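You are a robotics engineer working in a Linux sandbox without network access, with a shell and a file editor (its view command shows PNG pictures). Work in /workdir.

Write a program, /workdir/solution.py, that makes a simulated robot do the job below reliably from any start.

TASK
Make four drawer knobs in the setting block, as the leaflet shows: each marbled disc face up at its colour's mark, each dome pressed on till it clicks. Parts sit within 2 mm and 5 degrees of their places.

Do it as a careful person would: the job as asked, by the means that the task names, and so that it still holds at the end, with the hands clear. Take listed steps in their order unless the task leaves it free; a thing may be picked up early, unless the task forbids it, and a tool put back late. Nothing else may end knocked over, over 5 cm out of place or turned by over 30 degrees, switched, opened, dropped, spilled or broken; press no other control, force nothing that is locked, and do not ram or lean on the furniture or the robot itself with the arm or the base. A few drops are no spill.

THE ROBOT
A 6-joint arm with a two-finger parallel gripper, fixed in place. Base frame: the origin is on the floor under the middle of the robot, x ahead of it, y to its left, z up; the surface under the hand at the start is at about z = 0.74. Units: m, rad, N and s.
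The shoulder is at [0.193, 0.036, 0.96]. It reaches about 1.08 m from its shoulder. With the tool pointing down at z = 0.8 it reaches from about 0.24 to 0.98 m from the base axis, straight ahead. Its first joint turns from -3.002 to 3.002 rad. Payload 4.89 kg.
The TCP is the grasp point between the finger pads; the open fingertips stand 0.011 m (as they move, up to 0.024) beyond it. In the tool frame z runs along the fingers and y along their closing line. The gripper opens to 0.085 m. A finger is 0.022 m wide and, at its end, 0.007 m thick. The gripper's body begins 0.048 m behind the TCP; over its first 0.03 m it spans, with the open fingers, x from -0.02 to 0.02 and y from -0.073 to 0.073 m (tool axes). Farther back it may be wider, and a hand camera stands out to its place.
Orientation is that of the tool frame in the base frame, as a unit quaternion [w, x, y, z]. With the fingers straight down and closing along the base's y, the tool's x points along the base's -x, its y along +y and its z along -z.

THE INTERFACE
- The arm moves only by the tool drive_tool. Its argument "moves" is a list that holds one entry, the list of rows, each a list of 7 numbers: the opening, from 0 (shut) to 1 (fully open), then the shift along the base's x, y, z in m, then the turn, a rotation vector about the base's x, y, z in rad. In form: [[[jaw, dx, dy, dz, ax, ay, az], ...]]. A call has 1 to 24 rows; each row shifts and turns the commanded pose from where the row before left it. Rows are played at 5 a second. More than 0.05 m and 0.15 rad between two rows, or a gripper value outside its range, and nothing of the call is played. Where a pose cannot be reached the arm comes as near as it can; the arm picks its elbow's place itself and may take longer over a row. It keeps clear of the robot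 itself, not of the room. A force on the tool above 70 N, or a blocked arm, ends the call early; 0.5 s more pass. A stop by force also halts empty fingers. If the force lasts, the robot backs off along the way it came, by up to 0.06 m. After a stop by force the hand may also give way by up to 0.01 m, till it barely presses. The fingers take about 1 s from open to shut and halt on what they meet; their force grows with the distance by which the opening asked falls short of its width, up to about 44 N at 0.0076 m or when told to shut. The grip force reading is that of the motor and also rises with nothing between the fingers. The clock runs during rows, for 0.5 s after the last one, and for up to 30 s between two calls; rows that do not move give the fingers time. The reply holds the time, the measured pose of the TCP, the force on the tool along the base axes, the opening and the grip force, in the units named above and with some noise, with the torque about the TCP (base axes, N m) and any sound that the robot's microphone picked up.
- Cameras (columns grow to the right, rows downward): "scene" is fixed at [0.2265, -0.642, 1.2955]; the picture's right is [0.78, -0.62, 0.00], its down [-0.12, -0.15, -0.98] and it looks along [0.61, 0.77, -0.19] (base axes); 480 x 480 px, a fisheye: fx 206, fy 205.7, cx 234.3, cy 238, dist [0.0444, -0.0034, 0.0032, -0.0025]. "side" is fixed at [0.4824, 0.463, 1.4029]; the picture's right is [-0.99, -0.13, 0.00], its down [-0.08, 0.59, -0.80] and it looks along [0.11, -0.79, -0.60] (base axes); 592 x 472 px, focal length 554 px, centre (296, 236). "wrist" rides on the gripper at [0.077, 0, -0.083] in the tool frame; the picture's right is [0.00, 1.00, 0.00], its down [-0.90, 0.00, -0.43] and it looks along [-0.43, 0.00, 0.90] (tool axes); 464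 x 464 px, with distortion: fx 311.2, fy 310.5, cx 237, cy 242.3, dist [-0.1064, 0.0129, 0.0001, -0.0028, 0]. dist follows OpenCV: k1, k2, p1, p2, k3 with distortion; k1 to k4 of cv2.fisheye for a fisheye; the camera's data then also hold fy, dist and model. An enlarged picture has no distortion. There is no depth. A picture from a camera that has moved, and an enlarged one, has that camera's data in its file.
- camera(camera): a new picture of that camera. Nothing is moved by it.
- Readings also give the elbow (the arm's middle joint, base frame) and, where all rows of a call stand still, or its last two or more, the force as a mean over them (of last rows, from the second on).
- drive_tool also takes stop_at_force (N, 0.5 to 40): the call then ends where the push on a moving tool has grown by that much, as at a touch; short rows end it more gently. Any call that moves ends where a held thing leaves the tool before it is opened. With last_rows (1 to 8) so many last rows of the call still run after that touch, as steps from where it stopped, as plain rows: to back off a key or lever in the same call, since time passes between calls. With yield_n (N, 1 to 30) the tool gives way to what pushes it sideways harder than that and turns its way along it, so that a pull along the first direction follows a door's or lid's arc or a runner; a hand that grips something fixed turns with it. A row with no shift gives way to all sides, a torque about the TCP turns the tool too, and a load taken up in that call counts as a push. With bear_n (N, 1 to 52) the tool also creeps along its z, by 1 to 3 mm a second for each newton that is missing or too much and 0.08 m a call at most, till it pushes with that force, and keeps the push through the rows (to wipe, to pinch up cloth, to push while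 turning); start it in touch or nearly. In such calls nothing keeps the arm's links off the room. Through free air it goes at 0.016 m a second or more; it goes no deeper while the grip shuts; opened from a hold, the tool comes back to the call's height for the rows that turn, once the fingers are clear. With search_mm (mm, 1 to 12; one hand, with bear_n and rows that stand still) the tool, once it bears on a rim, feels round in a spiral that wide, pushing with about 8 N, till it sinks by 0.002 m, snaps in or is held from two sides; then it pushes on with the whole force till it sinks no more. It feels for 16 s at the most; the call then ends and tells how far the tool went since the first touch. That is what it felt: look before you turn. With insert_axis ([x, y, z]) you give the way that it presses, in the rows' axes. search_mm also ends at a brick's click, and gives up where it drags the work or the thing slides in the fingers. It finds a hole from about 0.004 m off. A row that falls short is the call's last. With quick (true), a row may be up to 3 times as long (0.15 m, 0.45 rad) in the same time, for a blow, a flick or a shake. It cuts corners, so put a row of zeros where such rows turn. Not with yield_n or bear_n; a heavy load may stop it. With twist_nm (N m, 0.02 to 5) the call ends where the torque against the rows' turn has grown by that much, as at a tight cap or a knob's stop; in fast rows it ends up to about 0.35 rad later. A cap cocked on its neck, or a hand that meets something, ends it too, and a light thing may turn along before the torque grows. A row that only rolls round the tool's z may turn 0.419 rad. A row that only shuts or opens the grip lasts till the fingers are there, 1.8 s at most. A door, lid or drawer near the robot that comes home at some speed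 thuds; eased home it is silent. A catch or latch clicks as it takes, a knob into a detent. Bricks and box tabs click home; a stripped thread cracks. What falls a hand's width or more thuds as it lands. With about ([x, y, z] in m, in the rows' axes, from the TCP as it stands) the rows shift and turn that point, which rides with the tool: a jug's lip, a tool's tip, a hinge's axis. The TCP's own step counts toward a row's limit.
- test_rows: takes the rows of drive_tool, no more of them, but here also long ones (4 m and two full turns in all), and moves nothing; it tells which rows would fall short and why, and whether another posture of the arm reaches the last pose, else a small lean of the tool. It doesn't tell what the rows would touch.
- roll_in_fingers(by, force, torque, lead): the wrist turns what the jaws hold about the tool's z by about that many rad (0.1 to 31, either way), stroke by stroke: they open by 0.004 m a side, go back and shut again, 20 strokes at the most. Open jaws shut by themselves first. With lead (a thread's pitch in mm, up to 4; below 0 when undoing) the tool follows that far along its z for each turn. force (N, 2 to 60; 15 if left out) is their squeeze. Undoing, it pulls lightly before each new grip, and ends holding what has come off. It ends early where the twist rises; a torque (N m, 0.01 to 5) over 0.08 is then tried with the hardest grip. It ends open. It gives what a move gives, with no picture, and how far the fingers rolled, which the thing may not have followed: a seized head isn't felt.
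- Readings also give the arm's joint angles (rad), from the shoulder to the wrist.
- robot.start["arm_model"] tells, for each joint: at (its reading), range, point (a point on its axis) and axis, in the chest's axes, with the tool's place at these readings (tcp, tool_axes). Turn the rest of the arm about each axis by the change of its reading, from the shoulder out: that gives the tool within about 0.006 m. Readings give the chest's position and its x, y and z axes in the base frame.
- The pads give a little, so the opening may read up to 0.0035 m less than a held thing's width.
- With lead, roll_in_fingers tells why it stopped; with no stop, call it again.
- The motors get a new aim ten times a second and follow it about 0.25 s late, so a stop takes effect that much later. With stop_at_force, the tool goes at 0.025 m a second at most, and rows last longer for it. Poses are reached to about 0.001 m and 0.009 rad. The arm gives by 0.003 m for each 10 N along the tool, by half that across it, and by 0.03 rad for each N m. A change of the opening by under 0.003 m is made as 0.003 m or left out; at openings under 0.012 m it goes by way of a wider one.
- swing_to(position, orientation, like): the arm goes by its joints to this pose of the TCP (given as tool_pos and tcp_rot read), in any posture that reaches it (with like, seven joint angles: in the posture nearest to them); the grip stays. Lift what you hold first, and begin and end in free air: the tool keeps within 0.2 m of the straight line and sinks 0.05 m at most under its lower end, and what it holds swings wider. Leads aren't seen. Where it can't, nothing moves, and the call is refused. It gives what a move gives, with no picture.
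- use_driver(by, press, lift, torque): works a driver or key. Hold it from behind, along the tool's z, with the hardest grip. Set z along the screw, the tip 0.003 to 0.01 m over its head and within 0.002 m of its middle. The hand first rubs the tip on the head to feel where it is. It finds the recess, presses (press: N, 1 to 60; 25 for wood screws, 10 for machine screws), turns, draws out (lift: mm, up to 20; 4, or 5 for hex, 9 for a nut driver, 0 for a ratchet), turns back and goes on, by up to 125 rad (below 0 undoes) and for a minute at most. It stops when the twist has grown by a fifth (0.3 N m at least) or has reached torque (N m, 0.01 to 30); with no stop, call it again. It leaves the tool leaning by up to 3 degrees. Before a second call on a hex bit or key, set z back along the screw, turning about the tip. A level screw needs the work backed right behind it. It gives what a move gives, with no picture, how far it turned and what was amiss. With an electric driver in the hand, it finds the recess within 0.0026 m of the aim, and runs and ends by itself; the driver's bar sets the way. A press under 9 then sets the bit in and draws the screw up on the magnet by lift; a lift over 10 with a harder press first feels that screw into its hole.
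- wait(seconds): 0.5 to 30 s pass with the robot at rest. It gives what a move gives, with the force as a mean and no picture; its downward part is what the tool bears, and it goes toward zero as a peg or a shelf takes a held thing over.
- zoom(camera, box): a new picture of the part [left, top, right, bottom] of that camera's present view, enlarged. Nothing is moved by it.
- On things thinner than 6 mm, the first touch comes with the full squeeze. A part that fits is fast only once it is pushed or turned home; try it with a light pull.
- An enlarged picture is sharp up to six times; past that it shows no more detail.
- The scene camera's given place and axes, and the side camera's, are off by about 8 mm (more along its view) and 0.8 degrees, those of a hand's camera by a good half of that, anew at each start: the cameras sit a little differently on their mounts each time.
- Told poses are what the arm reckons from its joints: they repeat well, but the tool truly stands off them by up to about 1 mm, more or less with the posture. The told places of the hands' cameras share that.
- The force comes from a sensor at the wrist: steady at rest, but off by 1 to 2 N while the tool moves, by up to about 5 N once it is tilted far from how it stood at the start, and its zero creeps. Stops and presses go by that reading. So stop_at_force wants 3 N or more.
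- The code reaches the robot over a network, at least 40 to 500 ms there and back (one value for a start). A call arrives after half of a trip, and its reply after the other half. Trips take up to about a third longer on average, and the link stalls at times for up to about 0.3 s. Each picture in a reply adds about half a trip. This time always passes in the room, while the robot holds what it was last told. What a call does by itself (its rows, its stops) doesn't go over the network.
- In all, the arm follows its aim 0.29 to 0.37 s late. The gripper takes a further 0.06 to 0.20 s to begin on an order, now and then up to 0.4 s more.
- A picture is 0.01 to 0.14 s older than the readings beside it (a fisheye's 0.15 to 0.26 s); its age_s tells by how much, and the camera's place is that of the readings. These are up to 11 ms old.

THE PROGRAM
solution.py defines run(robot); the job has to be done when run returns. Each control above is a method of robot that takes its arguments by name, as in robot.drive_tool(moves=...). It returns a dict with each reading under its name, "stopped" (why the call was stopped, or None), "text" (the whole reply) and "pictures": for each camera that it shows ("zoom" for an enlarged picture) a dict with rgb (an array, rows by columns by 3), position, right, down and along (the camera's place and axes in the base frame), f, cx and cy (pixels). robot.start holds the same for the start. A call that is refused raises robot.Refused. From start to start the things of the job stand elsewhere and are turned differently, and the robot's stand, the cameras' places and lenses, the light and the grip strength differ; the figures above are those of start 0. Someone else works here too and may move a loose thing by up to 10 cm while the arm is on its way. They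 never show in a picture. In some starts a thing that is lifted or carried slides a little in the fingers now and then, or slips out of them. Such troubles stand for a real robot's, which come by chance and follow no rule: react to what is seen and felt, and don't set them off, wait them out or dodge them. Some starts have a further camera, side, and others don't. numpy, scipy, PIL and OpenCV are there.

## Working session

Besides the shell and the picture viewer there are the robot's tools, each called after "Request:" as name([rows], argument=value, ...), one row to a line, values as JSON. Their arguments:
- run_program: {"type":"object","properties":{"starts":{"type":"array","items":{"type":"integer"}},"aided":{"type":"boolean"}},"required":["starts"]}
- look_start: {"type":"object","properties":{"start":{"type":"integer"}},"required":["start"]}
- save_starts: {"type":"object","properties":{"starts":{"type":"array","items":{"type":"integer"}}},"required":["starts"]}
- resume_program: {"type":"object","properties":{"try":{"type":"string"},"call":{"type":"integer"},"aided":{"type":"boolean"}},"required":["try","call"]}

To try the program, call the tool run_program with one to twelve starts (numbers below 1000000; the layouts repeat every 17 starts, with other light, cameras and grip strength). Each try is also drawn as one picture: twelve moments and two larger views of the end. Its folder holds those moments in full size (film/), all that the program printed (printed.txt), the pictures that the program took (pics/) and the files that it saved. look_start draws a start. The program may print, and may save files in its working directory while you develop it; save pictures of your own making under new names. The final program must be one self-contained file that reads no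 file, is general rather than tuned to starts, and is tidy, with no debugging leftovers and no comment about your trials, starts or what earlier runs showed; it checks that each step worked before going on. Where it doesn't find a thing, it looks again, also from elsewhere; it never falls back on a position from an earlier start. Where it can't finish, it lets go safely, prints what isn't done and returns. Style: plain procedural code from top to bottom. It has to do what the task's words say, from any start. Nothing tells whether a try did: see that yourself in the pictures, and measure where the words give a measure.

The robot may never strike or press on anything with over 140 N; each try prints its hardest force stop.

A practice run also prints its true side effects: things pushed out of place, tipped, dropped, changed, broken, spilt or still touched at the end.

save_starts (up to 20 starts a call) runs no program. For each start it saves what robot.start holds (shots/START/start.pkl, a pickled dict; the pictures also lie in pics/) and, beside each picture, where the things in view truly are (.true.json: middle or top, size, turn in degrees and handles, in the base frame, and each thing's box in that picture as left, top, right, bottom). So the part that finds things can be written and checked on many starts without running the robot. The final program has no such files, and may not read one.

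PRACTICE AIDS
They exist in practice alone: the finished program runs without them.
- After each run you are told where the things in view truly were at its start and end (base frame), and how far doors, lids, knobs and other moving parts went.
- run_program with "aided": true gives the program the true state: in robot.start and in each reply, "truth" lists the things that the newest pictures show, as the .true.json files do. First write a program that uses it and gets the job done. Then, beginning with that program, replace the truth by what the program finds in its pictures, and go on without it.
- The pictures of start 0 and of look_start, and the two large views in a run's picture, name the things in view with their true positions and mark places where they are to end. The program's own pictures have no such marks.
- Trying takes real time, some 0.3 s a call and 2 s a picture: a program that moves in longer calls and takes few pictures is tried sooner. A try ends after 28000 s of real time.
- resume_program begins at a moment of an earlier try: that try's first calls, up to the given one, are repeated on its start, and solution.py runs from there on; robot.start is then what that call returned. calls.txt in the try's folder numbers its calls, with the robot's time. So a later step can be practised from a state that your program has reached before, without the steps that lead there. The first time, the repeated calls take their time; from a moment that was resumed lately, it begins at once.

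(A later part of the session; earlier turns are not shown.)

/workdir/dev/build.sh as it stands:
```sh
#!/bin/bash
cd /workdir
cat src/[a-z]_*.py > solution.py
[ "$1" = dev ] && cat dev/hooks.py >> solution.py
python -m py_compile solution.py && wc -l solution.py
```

```bash
cd /workdir && cat src/f_survey.py; cat dev/hooks.py
```

```text
# ---------------------------------------------------------------- learning the workplace

def on_table(job, place):
    return np.r_[place[:2], job.table]


def open_holes(job, kind='blank'):
    return [hole for hole in range(len(HOLE_X)) if (kind, hole) not in job.done]


def seek_block(job):
    """Finds the block from high up: first by turning the wrist alone, then from other places."""
    first, out = bearing(job, job.position), flat_distance(job.position, job.shoulder)
    for swing in (0, -0.4, 0.4, -0.8, 0.8):
        position = job.shoulder + heading(first + swing) * (0.48 if swing else np.clip(out, 0.48, 0.7))
        position[2] = job.table + 0.36
        for turn, pitch in ((0, 0.1), (1.1, 0.3), (-1.1, 0.3), (-2.1, 0.2), (0, 0.45), (2.1, 0.2)):
            if travel(job, position, tool_axes(first + swing + turn, pitch)):
                block, score = find_block([wide_view(job)], job.table + BLOCK_HEIGHT, open_holes(job))
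                if score > 0.72:
                    job.block = block
                    return
    raise Setback('the setting block was not found')


def calibrate(job):
    """Finds how the camera truly sits, the block's exact pose and its colours, from four views."""
    stances = ((0.96, 0.2, 0.4, 0), (0, 0.23, 0.48, 0), (0, 0.215, 0.89, 0.5), (-0.96, 0.2, 0.4, 0))
    views = views_round(job, job.block[:3], 0.13, stances)
    model, edges = block_model(open_holes(job)), []
    seeds = [np.r_[place, job.block[3]] for z in (-0.012, -0.006, 0, 0.006, 0.012)
             for place in grid_round(job.block[:3] + z * UP, 0.024, 0.003).reshape(-1, 3)]
    for view in views:
        pose, score = fit_level([view], model, seeds, (0.002, 0.002, 0.003, 0.02), (0.002, 0.001))
        if score < 0.5 or len(views) < len(stances):
            raise Setback('the setting block is not where it was seen')
        edges.append(nearest_edges(view, model, pose, 2))
    fit = least_squares(
        lambda x: np.concatenate([edge_errors(make_view(view.picture, x[:6]), model, x[6:], found)
                                  for view, found in zip(views, edges)]),
        np.r_[job.mount, job.block], loss='cauchy', f_scale=0.4, x_scale=1e-3).x
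    views = [make_view(view.picture, fit[:6]) for view in views]
    if min(support([view], model, fit[None, 6:], 0.0005)[0] for view in views) < 0.5:
        raise Setback('the views of the setting block do not agree')
    job.mount, job.block, job.table = fit[:6], fit[6:], fit[8] - BLOCK_HEIGHT
    marks = [disc_face(views, from_frame(job.block, (x, MARK_Y, 0)), 0.005)[0] for x in HOLE_X]
    job.colours = max(itertools.permutations(HUES),
                      key=lambda names: sum(mark[name] for mark, name in zip(marks, names)))


def map_work(job, spread):
    """Finds the leaflet and the two boards round the block."""
    way, centre = bearing(job, job.block), on_table(job, job.block)
    out = max(0.5, flat_distance(centre, job.shoulder) - 0.15)
    far, near = [], []
    for swings, pitch, views in (((-1, 0, 1), 0.45, far), ((1, 0, -1), 0.12, near)):
        for swing in swings:
            position = on_table(job, job.shoulder) + heading(way + 0.3 * swing) * out + 0.36 * UP
            if travel(job, position, tool_axes(way + spread * swing, pitch)):
                views.append(wide_view(job))
    leaflet, score = find_leaflet(far or near, centre + 0.15 * heading(way), way)
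    job.leaflet = leaflet if score > 0.45 else None
    outlines = []
    for _ in PEGS:
        outline, score = find_outline(near + far, centre, 0.5, np.arange(0, math.pi, 0.12), [centre, *outlines])
        if score < 0.35:
            raise Setback('a board was not found')
        outlines.append(outline)
    job.boards = name_boards(near + far, outlines)


def find_block_again(job):
    """Follows the block after it has been moved."""
    views = views_round(job, job.block[:3], 0.26, ((0, 0.36, 0.3, 0.05),))
    block, score = find_block(views, job.block[2], open_holes(job))
    if score > 0.6:
        job.block = block
    else:
        seek_block(job)
    views = views_round(job, job.block[:3], 0.14, ((0, 0.26, 0.25, 0.05),))
    job.block, _ = fit_level(views, block_model(open_holes(job)), [job.block], (0.003, 0.003, 0, 0.02),
                             (0.002, 0.001))


def look_over(job, kind, centre):
    """Notes the boards and loose parts round a place; gives the likely parts of one kind."""
    set_gap(job, FULL_GAP)
    views = views_round(job, centre, 0.18, ((0.64, 0.35, 0.45, 0.2), (-0.64, 0.35, 0.45, 0.2)))
    for name, board in job.boards.items():
        if flat_distance(board, centre) < 0.12:
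            others = [job.block] + [pose for other, pose in job.boards.items() if other != name]
            outline, score = find_outline(views, board[:3], 0.15, board[3] + np.arange(-0.6, 0.61, 0.12), others)
            if score > 0.4:
                job.boards[name], _ = fit_level(views, board_model(name), [outline], (0.002, 0.002, 0, 0.02),
                                                (0.002, 0.001))
    job.loose = [part for part in job.loose if flat_distance(part[1], centre) > 0.2]
    likely = []
    for sought in [k for k in SHAPES if k == kind or (HOME[k] == HOME[kind] and open_holes(job, k))]:
        found = [(pose, score - doubt_at(job, pose)) for pose, score in spot_parts(views, sought, centre, 0.19)]
        found.sort(key=lambda entry: -entry[1])
        job.loose += [(sought, pose) for pose, score in found[:len(open_holes(job, sought))] if score > 0.56]
        if sought == kind:
            likely = [(0.25 * failures_at(job, pose) - score, pose) for pose, score in found if score > 0.44]
    return [pose for _, pose in sorted(likely, key=lambda entry: entry[0])]


def doubt_at(job, pose):
    """What speaks against a part that seems to lie here: the leaflet's print, or other parts."""
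    if job.leaflet is not None:
        x, y, _ = to_frame(job.leaflet, pose[:3])
        if abs(x) < LEAFLET_HALF_WIDTH + 0.3 * y and y > -0.005:
            return 1.0
    beside_knob = any(flat_distance(pose, seated_pose(job, *entry)) < 0.045 for entry in job.done)
    return 0.3 * beside_knob + any(flat_distance(pose, other) < 0.016 for _, other in job.loose)


def failures_at(job, place):
    return sum(flat_distance(place, other) < 0.02 for other in job.failures)


def hover_of(job, kind, pose):
    """How far a part in this pose would float over what bears it; below zero if sunk into it."""
    ring = heading(np.arange(36) * math.pi / 18) @ frame_about(pose[3:]).T
    points = np.concatenate([pose[:3] + (radius * ring + height * pose[3:]) / 1000
                             for radius, height in SHAPES[kind].body + [(8, -1000 * SHAPES[kind].half)]])
    beside, above = column_gaps(columns_of(job), points)
    return np.maximum(np.where(beside > 0, beside, -1), above).min()


def inspect(job, kind, rough):
    """Looks closely at what may be a part; gives its exact pose and its hole, or None."""
    set_gap(job, FULL_GAP)
    stances = [(-0.64, 0.225, 0.7, 0), (0.64, 0.225, 0.7, 0)]
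    if kind == 'dome':
        stances.insert(1, (0, 0.22, 1.05, 0.4))
    views = views_round(job, rough[:3], 0.045, stances)
    job.loose = [part for part in job.loose if flat_distance(part[1], rough) > 0.02]
    jitter = (0.001,) * 3 + (0.06,) * 3
    pose, score = fit_part(views, kind, seeds_round(kind, rough), *([jitter] if kind == 'disc' else []))
    if kind == 'dome':
        # A dome's outline hardly tells up from down, so how it would rest has a say as well.
        twin = np.r_[pose[:3] + 2 * np.mean(SHAPES[kind].wall) * pose[3:], -pose[3:]]
        pose, score = max((pose, score), fit_part(views, kind, twin[None], jitter),
                          key=lambda fit: fit[1] - 30 * min(abs(hover_of(job, kind, fit[0])), 0.004))
    if score < 0.5:
        return None
    holes = holes_for(job, kind)
    if kind == 'disc':
        shares, marbling = disc_face(views, pose)
        pose[3:] *= 1 if marbling > 0.2 else -1
        holes = [hole for hole in holes if marbling <= 0.2
                 or hole == max(open_holes(job, kind), key=lambda k: shares[job.colours[k]])]
    if abs(pose[5]) > math.cos(0.07):
        pose[3:] = UP * np.sign(pose[5])
    return SimpleNamespace(kind=kind, pose=pose, hole=holes[0]) if holes else None




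# ================================================================ DEV HOOKS
import time as _time, pickle as _pickle, traceback as _tb
np.set_printoptions(precision=1, suppress=True, linewidth=200)
_CAP = 900
_L = open('log.txt', 'w'); _S = dict(calls=0, pics=0, job=None, truth=[], depth=0)
def _log(*a):
    print('c%d' % _S['calls'], ' ' * _S['depth'], *a, file=_L, flush=True)
def _mm(v): return str(np.round(np.asarray(v, float) * 1000, 1).tolist())
def _ps(p): return 'None' if p is None else _mm(p[:3]) + (' tilt %.1f dir %.0f' % (np.degrees(angle_between(p[3:], UP)), np.degrees(math.atan2(p[4], p[3]))) if len(p) == 6 else ' yaw %.1f' % np.degrees(p[3]) if len(p) == 4 else '')
def _tr(p, kind):
    T = [t for t in _S['truth'] if t['name'].endswith(kind)]
    if not T or p is None: return ''
    t = min(T, key=lambda t: np.linalg.norm(np.array(t['centre']) - p[:3])); return ' TRUTH err %s tilt %s' % (_mm(p[:3] - t['centre']), t['tilt'])
def _ax(job, a):
    q = polar_pose(job, job.position, a); return 'turn %.0f lean %s' % (np.degrees(q[3]), np.degrees(q[4:6]).round(0))
class _Robot:
    def __init__(s, r): s.r = r; s.start = r.start; s.Refused = r.Refused
    def __getattr__(s, n):
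        def f(**k):
            if _S['calls'] > _CAP: raise SystemError('cap')
            r = getattr(s.r, n)(**k); _S['calls'] += 1
            if n == 'zoom': _S['truth'] = r.get('truth') or []; r['pictures']['zoom']['n'] = _S['pics']; _S['pics'] += 1
            if n == 'test_rows' and 'short' in r['text']: _log('TEST', r['text'][:170])
            if n == 'drive_tool' and (r['stopped'] or 'heard' in r or 'stop_at_force' in k or 'reach' in r['text']):
                _log('drv', _mm(r['tool_pos']), r.get('mean force', r['contact_force']), 'gap', r['finger_gap'], (r['stopped'] or '').replace('the force on the tool changed by as much as was asked; the commanded pose now lies on the row\'s line, as far along as the tool got', 'touch')[:150], r.get('heard', ''))
            return r
        return f
def _wrap(name, after=None, before=None):
    f = globals()[name]
    def g(*a, **k):
        if before: _log(name + '>', before(*a, **k))
        _S['depth'] += 1; t = _time.process_time()
        try: r = f(*a, **k)
        except Setback as e:
            if not hasattr(e, 'seen'): e.seen = 1; _log('SETBACK in', name, e)
            raise
        finally: _S['depth'] -= 1
        if after: _log(name, after(r, *a, **k), '%.1fs' % (_time.process_time() - t))
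        return r
    globals()[name] = g
def _dump(job, tag):
    _pickle.dump({k: v for k, v in vars(job).items() if k != 'robot'}, open('job%04d_%s.pkl' % (_S['calls'], tag), 'wb')); return ''
_wrap('fit_level', lambda r, v, *a: '%s %s %.2f' % ([x.picture['n'] for x in v], _ps(r[0]), r[1]))
_wrap('fit_part', lambda r, v, kind, *a, **k: '%s %s %s %.2f' % ([x.picture['n'] for x in v], kind, _ps(r[0]), r[1]) + (_tr(r[0], kind) + ' hover %.1f' % (1000 * hover_of(_S['job'], kind, r[0])) if r[0][2] > .5 else ''))
_wrap('spot_parts', lambda r, v, kind, *a: '%s %s ' % ([x.picture['n'] for x in v], kind) + ' | '.join('%.0f,%.0f,%.0f t%.0f %.2f' % (*p[:3] * 1000, np.degrees(angle_between(p[3:], UP)), s) for p, s in r[:7]))
_wrap('disc_face', lambda r, *a: str({k: round(float(v), 2) for k, v in r[0].items()}) + ' marb %.2f' % r[1])
_wrap('calibrate', lambda r, job: _dump(job, 'cal') + _mm(job.mount) + _ps(job.block) + str(job.colours))
_wrap('map_work', lambda r, job, *a: str({k: _ps(v) for k, v in job.boards.items()}) + _ps(job.leaflet))
_wrap('seek_block'); _wrap('look_over', None, lambda job, kind, c: kind + _mm(c)); _wrap('find_block_again', lambda r, job: _ps(job.block))
_wrap('inspect', lambda r, *a: r and (_ps(r.pose), r.hole))
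_wrap('reach_for', lambda r, job, part: '%s %s grip %s seatable %s' % (_mm(r[0]), _ax(job, r[1]), _ps(job.grip), r[2]), lambda job, part: _dump(job, 'reach') + repr(part.pose.round(5).tolist()))
_wrap('pick_up', lambda r, job, part: 'gap %s' % job.reading['finger_gap'])
_wrap('look_at_grip', lambda r, job, *a: '%s %s' % (r, _ax(job, job.axes)) + _tr(np.r_[job.position + job.axes @ job.grip[:3]], job.held) + ' est tilt %.1f' % np.degrees(angle_between(job.axes @ job.grip[3:], UP)))
_wrap('put_down', lambda r, job: _ps(r) + _ax(job, job.axes), lambda job: _dump(job, 'put'))
_wrap('is_bare', lambda r, job, s: '%s %s' % (r, _mm(s)))
_wrap('lower_into', lambda r, job, e, a, d, *x: 'got %.1f of %.1f off %s' % (r * 1000, d * 1000, _mm((job.position - e)[:2])))
_wrap('trim', lambda r, job, p, **k: 'off %s aim %s' % (_mm(job.position - p), _mm(job.aim - p)))
_wrap('touch', lambda r, *a: '%.1f' % (r * 1000))
for _n in ('seat', 'press_dome', 'check_disc', 'travel', 'views_round', 'free_hand'): _wrap(_n)
_wrap('fit_one', lambda r, job, kind: 'DONE %s t=%s' % (job.done[-1], job.reading['time']), lambda job, kind: kind + _dump(job, 'fit'))
_new_job = new_job
def new_job(robot):
    _S['job'] = _new_job(robot); return _S['job']
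_run = run
def run(robot):
    try: _run(_Robot(robot))
    except SystemError: print('CAPPED')
    except Exception:
        _log(_tb.format_exc()); raise
```

```bash
cd /workdir && cat src/g_task.py
```

```text
# ---------------------------------------------------------------- grasping
# A grip is the pose of the held part in the tool's frame.

def frame_about(axis):
    """Axes whose third is the given one and whose second is level."""
    side = unit(np.cross(UP, axis)) if abs(axis[2]) < 0.9999 else np.array([0.0, 1.0, 0.0])
    return np.array([np.cross(side, axis), side, axis]).T


def tool_poses(grips, middle, axis, tilt=0.0):
    """For each grip, the poses of the tool all round an axis that bring the part's middle to a
    place, with the part leaning by tilt from that axis."""
    leans = np.arctan2(grips[:, 3], grips[:, 5]) + tilt
    spins = turn_of(np.arange(36)[:, None] * math.pi / 18 * UP)
    axes = frame_about(axis) @ spins @ turn_of(-leans[:, None] * (0, 1, 0))[:, None]
    positions = middle - (axes @ grips[:, None, :3, None])[..., 0]
    return positions.reshape(-1, 3), axes.reshape(-1, 3, 3)


def possible_grips(kind, leans):
    """Grips with enough of the part's wall between the pads, and what each falls short of the best."""
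    shape = SHAPES[kind]
    tip, wall = fingertip(2 * shape.radius), np.linspace(*shape.wall, 41)
    wanted = min(0.9 * np.ptp(wall), 0.0075)
    grips, costs = [], []
    for lean, x, depth in itertools.product(leans, (0, -0.004, 0.004, -0.008, 0.008, -0.01, 0.01),
                                            np.arange(-0.0003, 0.007, 0.001)):
        axis, centre = np.array([math.sin(lean), 0, -math.cos(lean)]), np.array([x, 0, tip - depth])
        line = centre + (wall - wall.mean())[:, None] * axis
        held = np.mean((abs(line[:, 0]) < PAD_HALF_WIDTH) & (line[:, 2] < tip)) * np.ptp(wall)
        if held > 0.65 * wanted:
            grips.append(np.r_[centre - wall.mean() * axis, axis])
            costs.append(4 * max(1 - held / wanted, 0) + (x / 0.007) ** 2)
    return np.array(grips), np.array(costs)


def holding_costs(job, kind, positions, axes, place):
    costs = pose_costs(job, positions, axes, 2 * SHAPES[kind].radius, place)
    return costs + 2 * (1 + axes[:, 2, 2]) + np.where(abs(axes[:, 2, 1]) < 0.45, 2 * abs(axes[:, 2, 1]), np.inf)


def seating_poses(job, part, grips):
    """Poses of the tool at which the part is far enough in to be let go, with their costs."""
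    short = {'blank': 0, 'disc': CUP_DEPTH + 0.002, 'dome': 0.0012}[part.kind]
    middle = seated_pose(job, part.kind, part.hole)[:3] + short * UP
    positions, axes = tool_poses(grips, middle, UP)
    return positions, axes, holding_costs(job, part.kind, positions, axes, middle)


def resting_poses(job, kind, grips, spot, tilt):
    """Poses of the tool at which the part touches the table with a tilt, with their costs."""
    middle = spot + resting_height(kind, tilted_axes(tilt, 1)[0]) * UP
    positions, axes = tool_poses(grips, middle, UP, tilt)
    return positions, axes, holding_costs(job, kind, positions, axes, spot)


def reach_for(job, part):
    """Brings the open hand over a part so that it can be seated or, failing that, set down nearer
    to upright.  Gives the pose to shut at, and whether the part can then be seated."""
    tilt = angle_between(part.pose[3:], UP)
    limit = {'blank': 0.8, 'disc': 0.01, 'dome': 0.27}[part.kind]
    for resting in (None, *[t for t in RESTING_TILTS[part.kind] if t < tilt - 0.1], tilt):
        leans = np.arange(-24, 24) * math.pi / 24
        if resting is None:
            leans = leans[(abs(leans) < limit) & (abs(leans) > tilt - 1.27)]
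        else:
            leans = leans[(abs(abs(leans) - tilt) < 1.27) & (abs(abs(leans) - resting) < 1.27)]
        spots = free_spots(job)
        if not len(leans) or (resting is not None and not spots):
            continue
        grips, costs = possible_grips(part.kind, leans)
        if resting is None:
            after = seating_poses(job, part, grips)[2]
        else:
            after = np.min([resting_poses(job, part.kind, grips, spots[0], way)[2]
                            for way in {resting, -resting}], 0)
        costs += after.reshape(len(grips), -1).min(1)
        grips, costs = grips[np.isfinite(costs)], costs[np.isfinite(costs)]
        if not len(grips):
            continue
        positions, axes = tool_poses(grips, part.pose[:3], part.pose[3:])
        spins = len(positions) // len(grips)
        costs = np.repeat(costs, spins) + holding_costs(job, part.kind, positions, axes, part.pose)
        costs += rng.random(len(costs)) * failures_at(job, part.pose)
        best = travel_to_best(job, positions + 0.05 * way_out(axes), axes, costs, then=positions)
        if best is not None:
            job.grip = grips[best // spins]
            return positions[best], axes[best], resting is None
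    raise Setback(f'there is no room to take a {part.kind}')


def way_out(axes):
    """The most upward way along the faces of the pads."""
    return unit(UP - axes[..., 1] * axes[..., 2:, 1])


def pick_up(job, part):
    """Takes a part; tells whether it is held so that it can be seated."""
    width, model = 2 * SHAPES[part.kind].radius, part_model(part.kind, 72)
    position, axes, seatable = reach_for(job, part)
    seeds = poses_from(grid_round(part.pose[:3], 0.002, 0.001), part.pose[3:])
    pose, score = fit_part([view_of(job, part.pose[:3], 0.04)], part.kind, seeds, (0.0007, 0.0007, 0, 0, 0, 0))
    if score < 0.35 or flat_distance(pose, part.pose) > 0.003:
        raise Setback(f'the {part.kind} is no longer where it was')
    position = position + pose[:3] - part.pose[:3]
    set_gap(job, width + PLAY)
    for height, pace in ((0.018, 0.005), (0.0, 0.002)):
        if move_straight(job, position + height * way_out(axes), axes, pace, stop_at_force=4):
            if np.linalg.norm(job.position - position) > 0.002:
                raise Setback(f'the fingers met something beside the {part.kind}')
            move_straight(job, job.aim + 0.0012 * UP)
    trim(job, position)
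    job.grip[:3] = (pose[:3] - job.position) @ job.axes * (1, 0, 1)
    set_gap(job, 0.0)
    if abs(job.reading['finger_gap'] - width) > 0.0025:
        set_gap(job, width + PLAY)
        raise Setback(f'the {part.kind} was not gripped as planned')
    job.held = part.kind
    move_straight(job, job.aim + 0.016 * UP, pace=0.004)
    return seatable


def look_at_grip(job):
    """Measures how the part sits between the pads."""
    view = view_of(job, job.position + job.axes @ job.grip[:3], 0.034)
    view.eye, view.axes = (view.eye - job.position) @ job.axes, job.axes.T @ view.axes
    kept, kept_score = fit_part([view], job.held, job.grip[None], (0.0005, 0.0005, 0, 0, 0, 0), held_model)
    middles = grid_round(0 * UP, 0.009, 0.0015)[..., [0, 2, 1]] + job.grip[:3]
    axes = turn_of(np.arange(-3, 4)[:, None] * (0, 0.15, 0)) @ job.grip[3:]
    slid, slid_score = fit_part([view], job.held, poses_from(middles, axes),
                                (0.001, 0.0005, 0.001, 0.05, 0, 0.05), held_model)
    if np.linalg.norm(kept - job.grip) < 0.0015 and kept_score > slid_score - 0.15:
        job.grip = kept
    elif slid_score > 0.4:
        job.grip = slid


def let_go(job):
    """Opens the fingers just clear of the part and draws them off it."""
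    width, job.held = job.reading['finger_gap'], None
    set_gap(job, min(width + PLAY, FULL_GAP))
    move_straight(job, job.aim + 0.025 * way_out(job.axes), pace=0.006)


def is_bare(job, spot):
    view = views_round(job, spot, 0.07, ((0, 0.26, 0.2, 0),))[0]
    points = grid_round(spot, 0.04, 0.001)
    return edge_maps(view, 1).max(0)[pixel_index(view, project(view, points))[:2]].mean() < 0.03


def put_down(job):
    """Sets the held part on a bare stretch of the table, as near to upright as the grip allows."""
    kind = job.held
    for spot in free_spots(job):
        if not is_bare(job, spot):
            continue
        look_at_grip(job)
        for tilt in (*RESTING_TILTS[kind], math.pi):
            choices = [resting_poses(job, kind, job.grip[None], spot + 0.001 * UP, way) for way in (tilt, -tilt)]
            positions, axes, costs = map(np.concatenate, zip(*choices))
            best = travel_to_best(job, positions, axes, costs)
            if best is None:
                continue
            move_straight(job, positions[best] + 0.012 * UP, axes[best])
            if not move_straight(job, positions[best] - 0.007 * UP, pace=0.001, stop_at_force=3):
                break
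            pose = np.r_[job.position + job.axes @ job.grip[:3], job.axes @ job.grip[3:]]
            job.last_seen = pose[:3]
            let_go(job)
            return pose
    raise Setback(f'there is no place to set the {kind} down')


# ---------------------------------------------------------------- assembling

def holes_for(job, kind):
    """The holes that are ready for this kind of part."""
    under = {'disc': 'blank', 'dome': 'disc'}.get(kind)
    return [hole for hole in open_holes(job, kind) if under is None or (under, hole) in job.done]


def find_mouth(job, hole, cup):
    """The middle of a hole's mouth, or of the rim of the cup in it, as seen from here; or None."""
    blank = seated_pose(job, 'blank', hole)
    places = grid_round(blank[:3], 0.004, 0.001).reshape(-1, 3)
    view = view_of(job, blank[:3] + (0.012 if cup else 0) * UP, 0.035)
    if cup:
        pose, score = fit_part([view], 'blank', poses_from(places, UP), (0.001, 0.001, 0, 0, 0, 0))
        mouth = pose[:3] + SHAPES['blank'].half * UP
    else:
        seeds = [np.r_[place[:2], job.block[2:]] for place in places]
        pose, score = fit_level([view], line_model([circle(0 * UP, HOLE_RADIUS, 40)]), seeds,
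                                (0.001, 0.001, 0, 0), (0.001, 0.0003))
        mouth = pose[:3]
    return (mouth, view) if score > 0.5 and flat_distance(mouth, blank) < 0.004 else (None, view)


def approach_mouth(job, hole, cup, poses):
    """Goes where the camera sees a mouth past the hand, turned as in the best of the poses."""
    for _ in range(3):
        positions, axes, costs = poses()
        blank = seated_pose(job, 'blank', hole)[:3] + (SHAPES['blank'].half if cup else 0) * UP
        if travel_to_best(job, blank - axes @ (0.025, 0, 0.11), axes, costs, then=positions) is None:
            raise Setback('there is no room at the setting block')
        mouth, view = find_mouth(job, hole, cup)
        if mouth is not None:
            return mouth, view
        find_block_again(job)
    raise Setback('a blank is not in its hole' if cup else 'a hole is not free')


def lower_into(job, entry, axes, depth):
    """Lowers the tool through the place where the part enters; tells how far beyond it got."""
    move_straight(job, entry + 0.025 * UP, axes)
    if not move_straight(job, entry + 0.003 * UP, pace=0.004, stop_at_force=4):
        trim(job, entry, sideways_only=True)
        move_straight(job, job.aim - (depth + 0.006) * UP, pace=0.0012, stop_at_force=4)
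    return entry[2] - job.position[2]


def seat(job, part):
    """Lowers the held part into its hole or cup and lets it go there."""
    shape = SHAPES[part.kind]
    for _ in range(3):
        mouth, _ = approach_mouth(job, part.hole, part.kind != 'blank',
                                  lambda: seating_poses(job, part, job.grip[None]))
        look_at_grip(job)
        axis = job.axes @ job.grip[3:]
        axes = turn_of(unit(np.cross(axis, UP)) * angle_between(axis, UP)) @ job.axes
        foot = axes @ (job.grip[:3] - shape.half * job.grip[3:])
        free = (finger_points(2 * shape.radius) @ axes[2]).min() - foot[2]
        depth = min(free, {'blank': HOLE_DEPTH, 'disc': CUP_DEPTH, 'dome': 0.0038}[part.kind])
        job.begun = part.hole
        if lower_into(job, mouth - foot, axes, depth) > depth - 0.0018:
            if part.kind == 'disc':
                move_straight(job, job.aim + 0.0006 * UP)
                trim(job, mouth - foot)
            job.last_seen = mouth
            let_go(job)
            return
        move_straight(job, job.aim + 0.02 * UP, pace=0.004)
    raise Setback(f'the {part.kind} does not go in')


def look_into(job, hole):
    """Brings the shut, empty hand over a cup; gives the middle of its rim and the view of it."""
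    def poses():
        rim = seated_pose(job, 'blank', hole)[:3] + SHAPES['blank'].half * UP
        positions, axes = tool_poses(np.array([[0, 0, fingertip(0) + 0.015, *-UP]]), rim, UP)
        return positions, axes, pose_costs(job, positions, axes, 0.0, rim)

    return approach_mouth(job, hole, True, poses)


def touch(job, place):
    """Feels for a top with the shut fingers; gives how much higher than the place it lies."""
    set_gap(job, 0.0)
    position = place + fingertip(0) * UP
    move_straight(job, position + 0.025 * UP)
    if not move_straight(job, position + 0.005 * UP, pace=0.003, stop_at_force=4):
        move_straight(job, position - 0.006 * UP, pace=0.0012, stop_at_force=4)
    return job.position[2] - position[2]


def press_dome(job, hole):
    """Presses a dome down with the shut fingers, a little harder each time, till it clicks."""
    rim, _ = look_into(job, hole)
    top = np.r_[rim[:2], seated_pose(job, 'dome', hole)[2] + SHAPES['dome'].half]
    unloaded, clicked = job.force, False
    if -0.002 < touch(job, top) < 0.004:
        for _ in range(20):
            stopped = drive(job, [np.r_[-0.0005 * UP, 0 * UP]] * 3 + [np.zeros(6)] * 2)
            clicked = any(word in str(job.reading.get('heard')) for word in ('snap', 'click'))
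            if clicked or stopped or job.force[2] - unloaded[2] > 55:
                break
    move_straight(job, job.aim + 0.04 * UP, pace=0.008)
    if not clicked:
        raise Setback('a dome did not click')


def check_disc(job, hole):
    rim, view = look_into(job, hole)
    top = np.r_[rim[:2], seated_pose(job, 'disc', hole)[2] + SHAPES['disc'].half]
    if disc_face([view], top, 0.01)[1] < 0.15:
        raise Setback('no marbled face shows in the cup')
    height = touch(job, top)
    move_straight(job, job.aim + 0.02 * UP, pace=0.006)
    if abs(height) > 0.0015:
        raise Setback('the disc does not lie flat in its cup')


def places_to_seek(job, kind):
    """Where a part was last, its board, the block, and the table round these."""
    if job.last_seen is not None:
        place, job.last_seen = job.last_seen, None
        yield place
    board = job.boards[HOME[kind]]
    yield board
    if flat_distance(board, job.boards[HOME[kind]]) > 0.03:
        board = job.boards[HOME[kind]]
        yield board
    ahead = heading(bearing(job, board))
    yield from (board[:3] + 0.1 * ahead, board[:3] + 0.1 * unit(board[:3] - job.block[:3]),
                board[:3] - 0.16 * ahead, job.block, job.block[:3] - 0.2 * heading(bearing(job, job.block)))
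    for name, other in job.boards.items():
        if name != HOME[kind]:
            yield from (other, other[:3] - 0.16 * heading(bearing(job, other)))


def find_part(job, kind):
    for place in places_to_seek(job, kind):
        with contextlib.suppress(Setback):
            for rough in look_over(job, kind, on_table(job, place))[:3]:
                part = inspect(job, kind, rough)
                if part:
                    return part
                job.failures.append(rough)
    raise Setback(f'no {kind} was found')


def fetch(job, kind):
    """Finds a loose part and takes it so that it can be seated, turning it upright if need be."""
    part = find_part(job, kind)
    for _ in range(5):
        job.last_seen = part.pose[:3]
        try:
            if pick_up(job, part):
                return part
        except Setback:
            job.failures.append(part.pose)
            raise
        part = inspect(job, kind, put_down(job))
        if not part:
            break
    raise Setback(f'the {kind} did not come to lie upright')


def fit_one(job, kind):
    """Fits one more part to its knob and checks it there."""
    if job.begun is None:
        seat(job, fetch(job, kind))
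    hole, job.begun = job.begun, None
    {'blank': look_into, 'disc': check_disc, 'dome': press_dome}[kind](job, hole)
    job.done.append((kind, hole))
    job.last_seen = None


def free_hand(job):
    """After a setback: lifts the hand clear and sets down what it still holds."""
    for _ in range(3):
        with contextlib.suppress(Setback):
            move_straight(job, raised(job, job.aim, job.axes), pace=0.008)
            if job.held:
                put_down(job)
            return


def new_job(robot):
    """All that is known, filled in as the work goes on."""
    start = robot.start
    job = SimpleNamespace(
        robot=robot, lens=start['pictures']['wrist'], mount=np.zeros(6), opening=1.0, table=0.74,
        shoulder=np.add(start['chest position'], start['arm_model']['point'][0]),
        block=None, colours=None, leaflet=None, boards={}, loose=[], done=[], failures=[],
        aim=np.array(start['tool_pos']), held=None, grip=None, last_seen=None, begun=None)
    note_reading(job, start)
    camera = make_view(job.lens, job.mount)
    job.camera_place, job.camera_axes = (camera.eye - job.position) @ job.axes, job.axes.T @ camera.axes
    return job


def run(robot):
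    job = new_job(robot)
    for spread in (0.4, 0.7, 0.3, 0.9):
        try:
            seek_block(job)
            calibrate(job)
            map_work(job, spread)
            break
        except (Setback, robot.Refused) as setback:
            print(f'Looking again: {setback}.')
    for kind in SHAPES if job.boards else ():
        setbacks, job.last_seen, job.begun = 0, None, None
        while holes_for(job, kind) and setbacks < 12:
            try:
                fit_one(job, kind)
            except (Setback, robot.Refused) as setback:
                print(f'Trying again: {setback}.')
                setbacks += 1
                free_hand(job)
    free_hand(job)
    missing = [f'{kind} of knob {hole + 1}' for kind in SHAPES for hole in open_holes(job, kind)]
    print('Not done: ' + ', '.join(missing) + '.' if missing else 'All four knobs are made.')
```

```bash
cd /workdir && sed -i 's/^_CAP = 900/_CAP = 1100/' dev/hooks.py && dev/build.sh dev
```

```text
1524 solution.py
```

Request:
run_program(starts=[0,1,3,5,11,16], aided=true)

```text
start 0: the program ran to its end; ended at 1001 s after 580 calls; force stops 0; side effects: none; picture: runs/010_start0/film.png
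truly, at the start (base frame, m): knob setting block middle [0.604, -0.298, 0.756], turned -99.0 degrees; brass knob blank middle [0.887, -0.057, 0.766], turned -135.0 degrees; teal marbled disc middle [0.746, -0.089, 0.76], turned -135.0 degrees; brass knob blank middle [0.842, -0.101, 0.766], turned -135.0 degrees; purple marbled disc middle [0.829, -0.008, 0.76], turned -85.0 degrees; brass knob blank middle [0.798, -0.145, 0.766], turned -135.0 degrees; pink marbled disc middle [0.705, -0.13, 0.76], turned -35.0 degrees; brass knob blank middle [0.753, -0.189, 0.766], turned -135.0 degrees; gold marbled disc middle [0.787, -0.049, 0.76], turned 15.0 degrees; clear dome middle [0.442, -0.401, 0.757], turned 78.0 degrees; clear dome middle [0.315, -0.518, 0.757], turned 114.0 degrees; clear dome middle [0.467, -0.501, 0.757], turned -88.0 degrees; clear dome middle [0.401, -0.547, 0.763], turned 24.0 degrees; dome board middle [0.404, -0.488, 0.749], turned -126.0 degrees; clean stir stick middle [0.314, -0.753, 0.839], turned 126.0 degrees; stick pot middle [0.294, -0.767, 0.804], turned -45.0 degrees
truly, at the end (base frame, m): knob setting block middle [0.604, -0.298, 0.756], turned -99.0 degrees; brass knob blank middle [0.608, -0.33, 0.775], turned -164.0 degrees; teal marbled disc middle [0.626, -0.207, 0.784], turned -146.0 degrees; brass knob blank middle [0.617, -0.269, 0.775], turned -155.0 degrees; purple marbled disc middle [0.617, -0.27, 0.784], turned -118.0 degrees; brass knob blank middle [0.626, -0.208, 0.775], turned -154.0 degrees; pink marbled disc middle [0.607, -0.331, 0.784], turned -47.0 degrees; brass knob blank middle [0.598, -0.392, 0.775], turned -154.0 degrees; gold marbled disc middle [0.598, -0.391, 0.784], turned -18.0 degrees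; clear dome middle [0.598, -0.392, 0.795], turned 39.0 degrees; clear dome middle [0.608, -0.33, 0.795], turned 154.0 degrees; clear dome middle [0.626, -0.208, 0.795], turned -58.0 degrees; clear dome middle [0.617, -0.269, 0.795], turned 126.0 degrees; dome board middle [0.404, -0.488, 0.749], turned -126.0 degrees; knob leaflet middle [0.844, -0.427, 0.873], turned -124.0 degrees; blanks board middle [0.793, -0.096, 0.75], turned -135.0 degrees
Trying again: there is no room to take a disc.
All four knobs are made.

start 1: the program ran to its end; ended at 1674 s after 1074 calls; force stops 0; side effects: none; picture: runs/010_start1/film.png
truly, at the start (base frame, m): knob setting block middle [0.594, -0.304, 0.756], turned 27.0 degrees; brass knob blank middle [0.884, -0.051, 0.766], turned -135.0 degrees; teal marbled disc middle [0.743, -0.084, 0.76], turned -135.0 degrees; brass knob blank middle [0.872, -0.128, 0.754], turned 114.0 degrees; purple marbled disc middle [0.825, -0.002, 0.76], turned -85.0 degrees; brass knob blank middle [0.795, -0.139, 0.766], turned -135.0 degrees; pink marbled disc middle [0.702, -0.125, 0.76], turned -35.0 degrees; brass knob blank middle [0.751, -0.184, 0.766], turned -135.0 degrees; gold marbled disc middle [0.784, -0.043, 0.76], turned 15.0 degrees; clear dome middle [0.4, -0.427, 0.766], turned -138.0 degrees; clear dome middle [0.282, -0.54, 0.757], turned 165.0 degrees; clear dome middle [0.466, -0.578, 0.748], turned 144.0 degrees; clear dome middle [0.386, -0.59, 0.755], turned -177.0 degrees; clean stir stick middle [0.314, -0.753, 0.839], turned 126.0 degrees; clean stir stick middle [0.271, -0.757, 0.839], turned -114.0 degrees; dome board middle [0.381, -0.495, 0.749], turned -138.0 degrees
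truly, at the end (base frame, m): knob setting block middle [0.594, -0.304, 0.756], turned 27.0 degrees; brass knob blank middle [0.563, -0.312, 0.775], turned -164.0 degrees; teal marbled disc middle [0.508, -0.341, 0.784], turned -153.0 degrees; brass knob blank middle [0.673, -0.255, 0.775], turned 96.0 degrees; purple marbled disc middle [0.564, -0.312, 0.784], turned -117.0 degrees; brass knob blank middle [0.508, -0.34, 0.775], turned -167.0 degrees; pink marbled disc middle [0.619, -0.283, 0.784], turned -29.0 degrees; brass knob blank middle [0.618, -0.283, 0.775], turned -144.0 degrees; gold marbled disc middle [0.673, -0.256, 0.784], turned 3.0 degrees; clear dome middle [0.508, -0.34, 0.795], turned -118.0 degrees; clear dome middle [0.673, -0.255, 0.795], turned -144.0 degrees; clear dome middle [0.563, -0.312, 0.795], turned -85.0 degrees; clear dome middle [0.618, -0.283, 0.795], turned -145.0 degrees; knob leaflet middle [0.813, -0.414, 0.873], turned -135.0 degrees; blanks board middle [0.791, -0.09, 0.75], turned -135.0 degrees; dome board middle [0.381, -0.495, 0.749], turned -138.0 degrees
Trying again: the part slipped in the fingers.
Trying again: the blank does not go in.
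Trying again: a blank is not in its hole.
Trying again: the dome did not come to lie upright.
Trying again: the part slipped in the fingers.
Trying again: there is no room at the setting block.
All four knobs are made.

start 3: the program ran to its end; ended at 1485 s after 1101 calls; force stops 0; side effects: none; picture: runs/010_start3/film.png
truly, at the start (base frame, m): knob setting block middle [0.39, -0.56, 0.756], turned -83.0 degrees; brass knob blank middle [0.678, -0.612, 0.766], turned 178.0 degrees; teal marbled disc middle [0.558, -0.532, 0.76], turned 178.0 degrees; brass knob blank middle [0.616, -0.61, 0.766], turned 178.0 degrees; purple marbled disc middle [0.673, -0.536, 0.76], turned -132.0 degrees; brass knob blank middle [0.553, -0.608, 0.766], turned 178.0 degrees; pink marbled disc middle [0.5, -0.531, 0.76], turned -82.0 degrees; brass knob blank middle [0.491, -0.607, 0.766], turned 178.0 degrees; gold marbled disc middle [0.615, -0.534, 0.76], turned -32.0 degrees; clear dome middle [0.088, -0.537, 0.766], turned 177.0 degrees; clear dome middle [-0.019, -0.525, 0.763], turned 172.0 degrees; clear dome middle [0.136, -0.636, 0.757], turned 171.0 degrees; clear dome middle [0.011, -0.624, 0.763], turned 94.0 degrees; blanks board middle [0.585, -0.571, 0.75], turned 178.0 degrees
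truly, at the end (base frame, m): knob setting block middle [0.39, -0.56, 0.756], turned -83.0 degrees; brass knob blank middle [0.402, -0.59, 0.775], turned 159.0 degrees; teal marbled disc middle [0.38, -0.498, 0.784], turned -151.0 degrees; brass knob blank middle [0.394, -0.529, 0.775], turned 168.0 degrees; purple marbled disc middle [0.395, -0.528, 0.784], turned -147.0 degrees; brass knob blank middle [0.386, -0.467, 0.775], turned 168.0 degrees; pink marbled disc middle [0.403, -0.591, 0.784], turned -91.0 degrees; brass knob blank middle [0.41, -0.652, 0.775], turned 178.0 degrees; gold marbled disc middle [0.41, -0.652, 0.784], turned -54.0 degrees; clear dome middle [0.088, -0.537, 0.766], turned 177.0 degrees; clear dome middle [-0.019, -0.525, 0.763], turned 172.0 degrees; clear dome middle [0.136, -0.636, 0.757], turned 171.0 degrees; clear dome middle [0.011, -0.624, 0.763], turned 94.0 degrees; dome board middle [0.027, -0.573, 0.749], turned 177.0 degrees; knob leaflet middle [0.28, -0.831, 0.873], turned -176.0 degrees; clean stir stick middle [-0.211, -0.704, 0.839], turned 81.0 degrees
Trying again: the blank does not go in.
Trying again: a blank is not in its hole.
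Trying again: the part slipped in the fingers.
Trying again: the disc is no longer where it was.
Trying again: there is no room to take a disc.
Trying again: there is no room to take a disc.
Trying again: there is no room to take a disc.
Trying again: the disc was not gripped as planned.
Trying again: there is no room to take a disc.
Trying again: there is no room to take a disc.
Trying again: there is no room to take a disc.
Trying again: there is no room to take a disc.
Trying again: there is no room to take a disc.
Trying again: there is no room to take a disc.
Trying again: no dome was found.
Trying again: no dome was found.
Trying again: no dome was found.
CAPPED

start 5: the program ran to its end; ended at 1520 s after 1042 calls; force stops 0; side effects: none; picture: runs/010_start5/film.png
truly, at the start (base frame, m): knob setting block middle [0.547, -0.32, 0.756], turned -146.0 degrees; brass knob blank middle [0.848, -0.083, 0.766], turned -135.0 degrees; teal marbled disc middle [0.707, -0.116, 0.76], turned -135.0 degrees; brass knob blank middle [0.804, -0.127, 0.766], turned -135.0 degrees; purple marbled disc middle [0.789, -0.034, 0.76], turned -85.0 degrees; brass knob blank middle [0.76, -0.172, 0.766], turned -135.0 degrees; pink marbled disc middle [0.667, -0.157, 0.76], turned -35.0 degrees; brass knob blank middle [0.74, -0.248, 0.757], turned -67.0 degrees; gold marbled disc middle [0.748, -0.075, 0.76], turned 15.0 degrees; clear dome middle [0.334, -0.396, 0.757], turned -134.0 degrees; clear dome middle [0.275, -0.544, 0.763], turned 151.0 degrees; clear dome middle [0.398, -0.465, 0.762], turned -156.0 degrees; clear dome middle [0.447, -0.565, 0.748], turned 39.0 degrees; dome board middle [0.333, -0.52, 0.749], turned -123.0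 degrees; clean stir stick middle [0.278, -0.788, 0.839], turned 126.0 degrees; clean stir stick middle [0.236, -0.792, 0.839], turned -114.0 degrees
truly, at the end (base frame, m): 
Trying again: the part slipped in the fingers.
Trying again: there is no room to take a disc.
Trying again: there is no room to take a disc.
Trying again: there is no room to take a disc.
Trying again: there is no room to take a disc.
Trying again: there is no room to take a disc.
Trying again: there is no room to take a disc.
Trying again: the disc is no longer where it was.
Trying again: the part slipped in the fingers.
Trying again: there is no room at the setting block.
Trying again: the disc does not lie flat in its cup.
Trying again: the fingers met something beside the disc.
Not done: disc of knob 4, dome of knob 4.

start 11: the program ran to its end; ended at 896 s after 666 calls; force stops 0; side effects: none; picture: runs/010_start11/film.png
truly, at the start (base frame, m): knob setting block middle [0.626, -0.314, 0.756], turned -133.0 degrees; brass knob blank middle [0.96, -0.105, 0.754], turned 4.0 degrees; teal marbled disc middle [0.779, -0.119, 0.76], turned -135.0 degrees; brass knob blank middle [0.875, -0.13, 0.766], turned -135.0 degrees; purple marbled disc middle [0.861, -0.037, 0.76], turned -85.0 degrees; brass knob blank middle [0.831, -0.175, 0.766], turned -135.0 degrees; pink marbled disc middle [0.738, -0.16, 0.76], turned -35.0 degrees; brass knob blank middle [0.786, -0.219, 0.766], turned -135.0 degrees; gold marbled disc middle [0.82, -0.078, 0.76], turned 15.0 degrees; clear dome middle [0.47, -0.466, 0.757], turned 97.0 degrees; clear dome middle [0.291, -0.536, 0.754], turned -27.0 degrees; clear dome middle [0.499, -0.566, 0.754], turned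 -131.0 degrees; clear dome middle [0.422, -0.606, 0.757], turned 170.0 degrees; blanks board middle [0.826, -0.126, 0.75], turned -135.0 degrees
truly, at the end (base frame, m): knob setting block middle [0.626, -0.314, 0.756], turned -133.0 degrees; brass knob blank middle [0.568, -0.387, 0.775], turned -60.0 degrees; teal marbled disc middle [0.696, -0.253, 0.784], turned -146.0 degrees; brass knob blank middle [0.696, -0.252, 0.775], turned -145.0 degrees; purple marbled disc middle [0.654, -0.297, 0.784], turned -120.0 degrees; brass knob blank middle [0.653, -0.297, 0.775], turned -157.0 degrees; pink marbled disc middle [0.611, -0.342, 0.784], turned -49.0 degrees; brass knob blank middle [0.61, -0.342, 0.775], turned -142.0 degrees; gold marbled disc middle [0.567, -0.387, 0.784], turned -17.0 degrees; clear dome middle [0.653, -0.297, 0.795], turned 121.0 degrees; clear dome middle [0.568, -0.387, 0.795], turned -13.0 degrees; clear dome middle [0.696, -0.252, 0.795], turned -108.0 degrees; clear dome middle [0.61, -0.342, 0.795], turned 16.0 degrees; knob leaflet middle [0.755, -0.539, 0.873], turned -133.0 degrees; dome board middle [0.419, -0.531, 0.749], turned -141.0 degrees; blanks board middle [0.826, -0.126, 0.75], turned -135.0 degrees
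Trying again: the part slipped in the fingers.
Trying again: the part slipped in the fingers.
All four knobs are made.

start 16: the program ran to its end; ended at 1100 s after 771 calls; force stops 0; side effects: none; picture: runs/010_start16/film.png
truly, at the start (base frame, m): knob setting block middle [0.559, 0.204, 0.756], turned -16.0 degrees; brass knob blank middle [0.607, 0.579, 0.766], turned -89.0 degrees; teal marbled disc middle [0.533, 0.455, 0.76], turned -89.0 degrees; brass knob blank middle [0.608, 0.517, 0.766], turned -89.0 degrees; purple marbled disc middle [0.531, 0.571, 0.76], turned -39.0 degrees; brass knob blank middle [0.636, 0.455, 0.766], turned 109.0 degrees; pink marbled disc middle [0.534, 0.397, 0.76], turned 11.0 degrees; brass knob blank middle [0.61, 0.391, 0.766], turned -89.0 degrees; gold marbled disc middle [0.532, 0.513, 0.76], turned 61.0 degrees; clear dome middle [0.429, 0.019, 0.748], turned -150.0 degrees; clear dome middle [0.394, -0.101, 0.748], turned 88.0 degrees; clear dome middle [0.583, 0.0, 0.763], turned 3.0 degrees; clear dome middle [0.542, -0.087, 0.757], turned 94.0 degrees; blanks board middle [0.57, 0.485, 0.75], turned -89.0 degrees
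truly, at the end (base frame, m): knob setting block middle [0.559, 0.204, 0.756], turned -16.0 degrees; brass knob blank middle [0.472, 0.238, 0.775], turned -119.0 degrees; teal marbled disc middle [0.472, 0.238, 0.784], turned -112.0 degrees; brass knob blank middle [0.651, 0.186, 0.775], turned -100.0 degrees; purple marbled disc middle [0.531, 0.221, 0.784], turned -69.0 degrees; brass knob blank middle [0.531, 0.221, 0.775], turned 88.0 degrees; pink marbled disc middle [0.591, 0.204, 0.784], turned -7.0 degrees; brass knob blank middle [0.591, 0.204, 0.775], turned -98.0 degrees; gold marbled disc middle [0.651, 0.186, 0.784], turned 45.0 degrees; clear dome middle [0.429, 0.019, 0.748], turned -150.0 degrees; clear dome middle [0.394, -0.101, 0.748], turned 88.0 degrees; clear dome middle [0.472, 0.238, 0.795], turned 81.0 degrees; clear dome middle [0.531, 0.221, 0.795], turned 135.0 degrees; dome board middle [0.534, -0.069, 0.749], turned -106.0 degrees; knob leaflet middle [0.829, 0.255, 0.873], turned -84.0 degrees; blanks board middle [0.57, 0.485, 0.75], turned -89.0 degrees
truly, parts that move: gold bottle lid turns from 0 (shut) to 150 (open) degrees: 0 at the start, 0 to 0 on the way, 0 at the end; berry bottle lid turns from 0 (shut) to 150 (open) degrees: 0 at the start, 0 to 0 on the way, 0 at the end
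Trying again: the part slipped in the fingers.
Trying again: there is no room to take a disc.
Trying again: there is no room to take a dome.
Trying again: there is no room to take a dome.
Trying again: there is no room to take a dome.
Trying again: there is no room to take a dome.
Trying again: there is no room to take a dome.
Trying again: there is no room to take a dome.
Trying again: there is no room to take a dome.
Trying again: there is no room to take a dome.
Trying again: there is no room to take a dome.
Trying again: there is no room to take a dome.
Trying again: there is no room to take a dome.
Trying again: there is no room to take a dome.
Not done: dome of knob 3, dome of knob 4.
```

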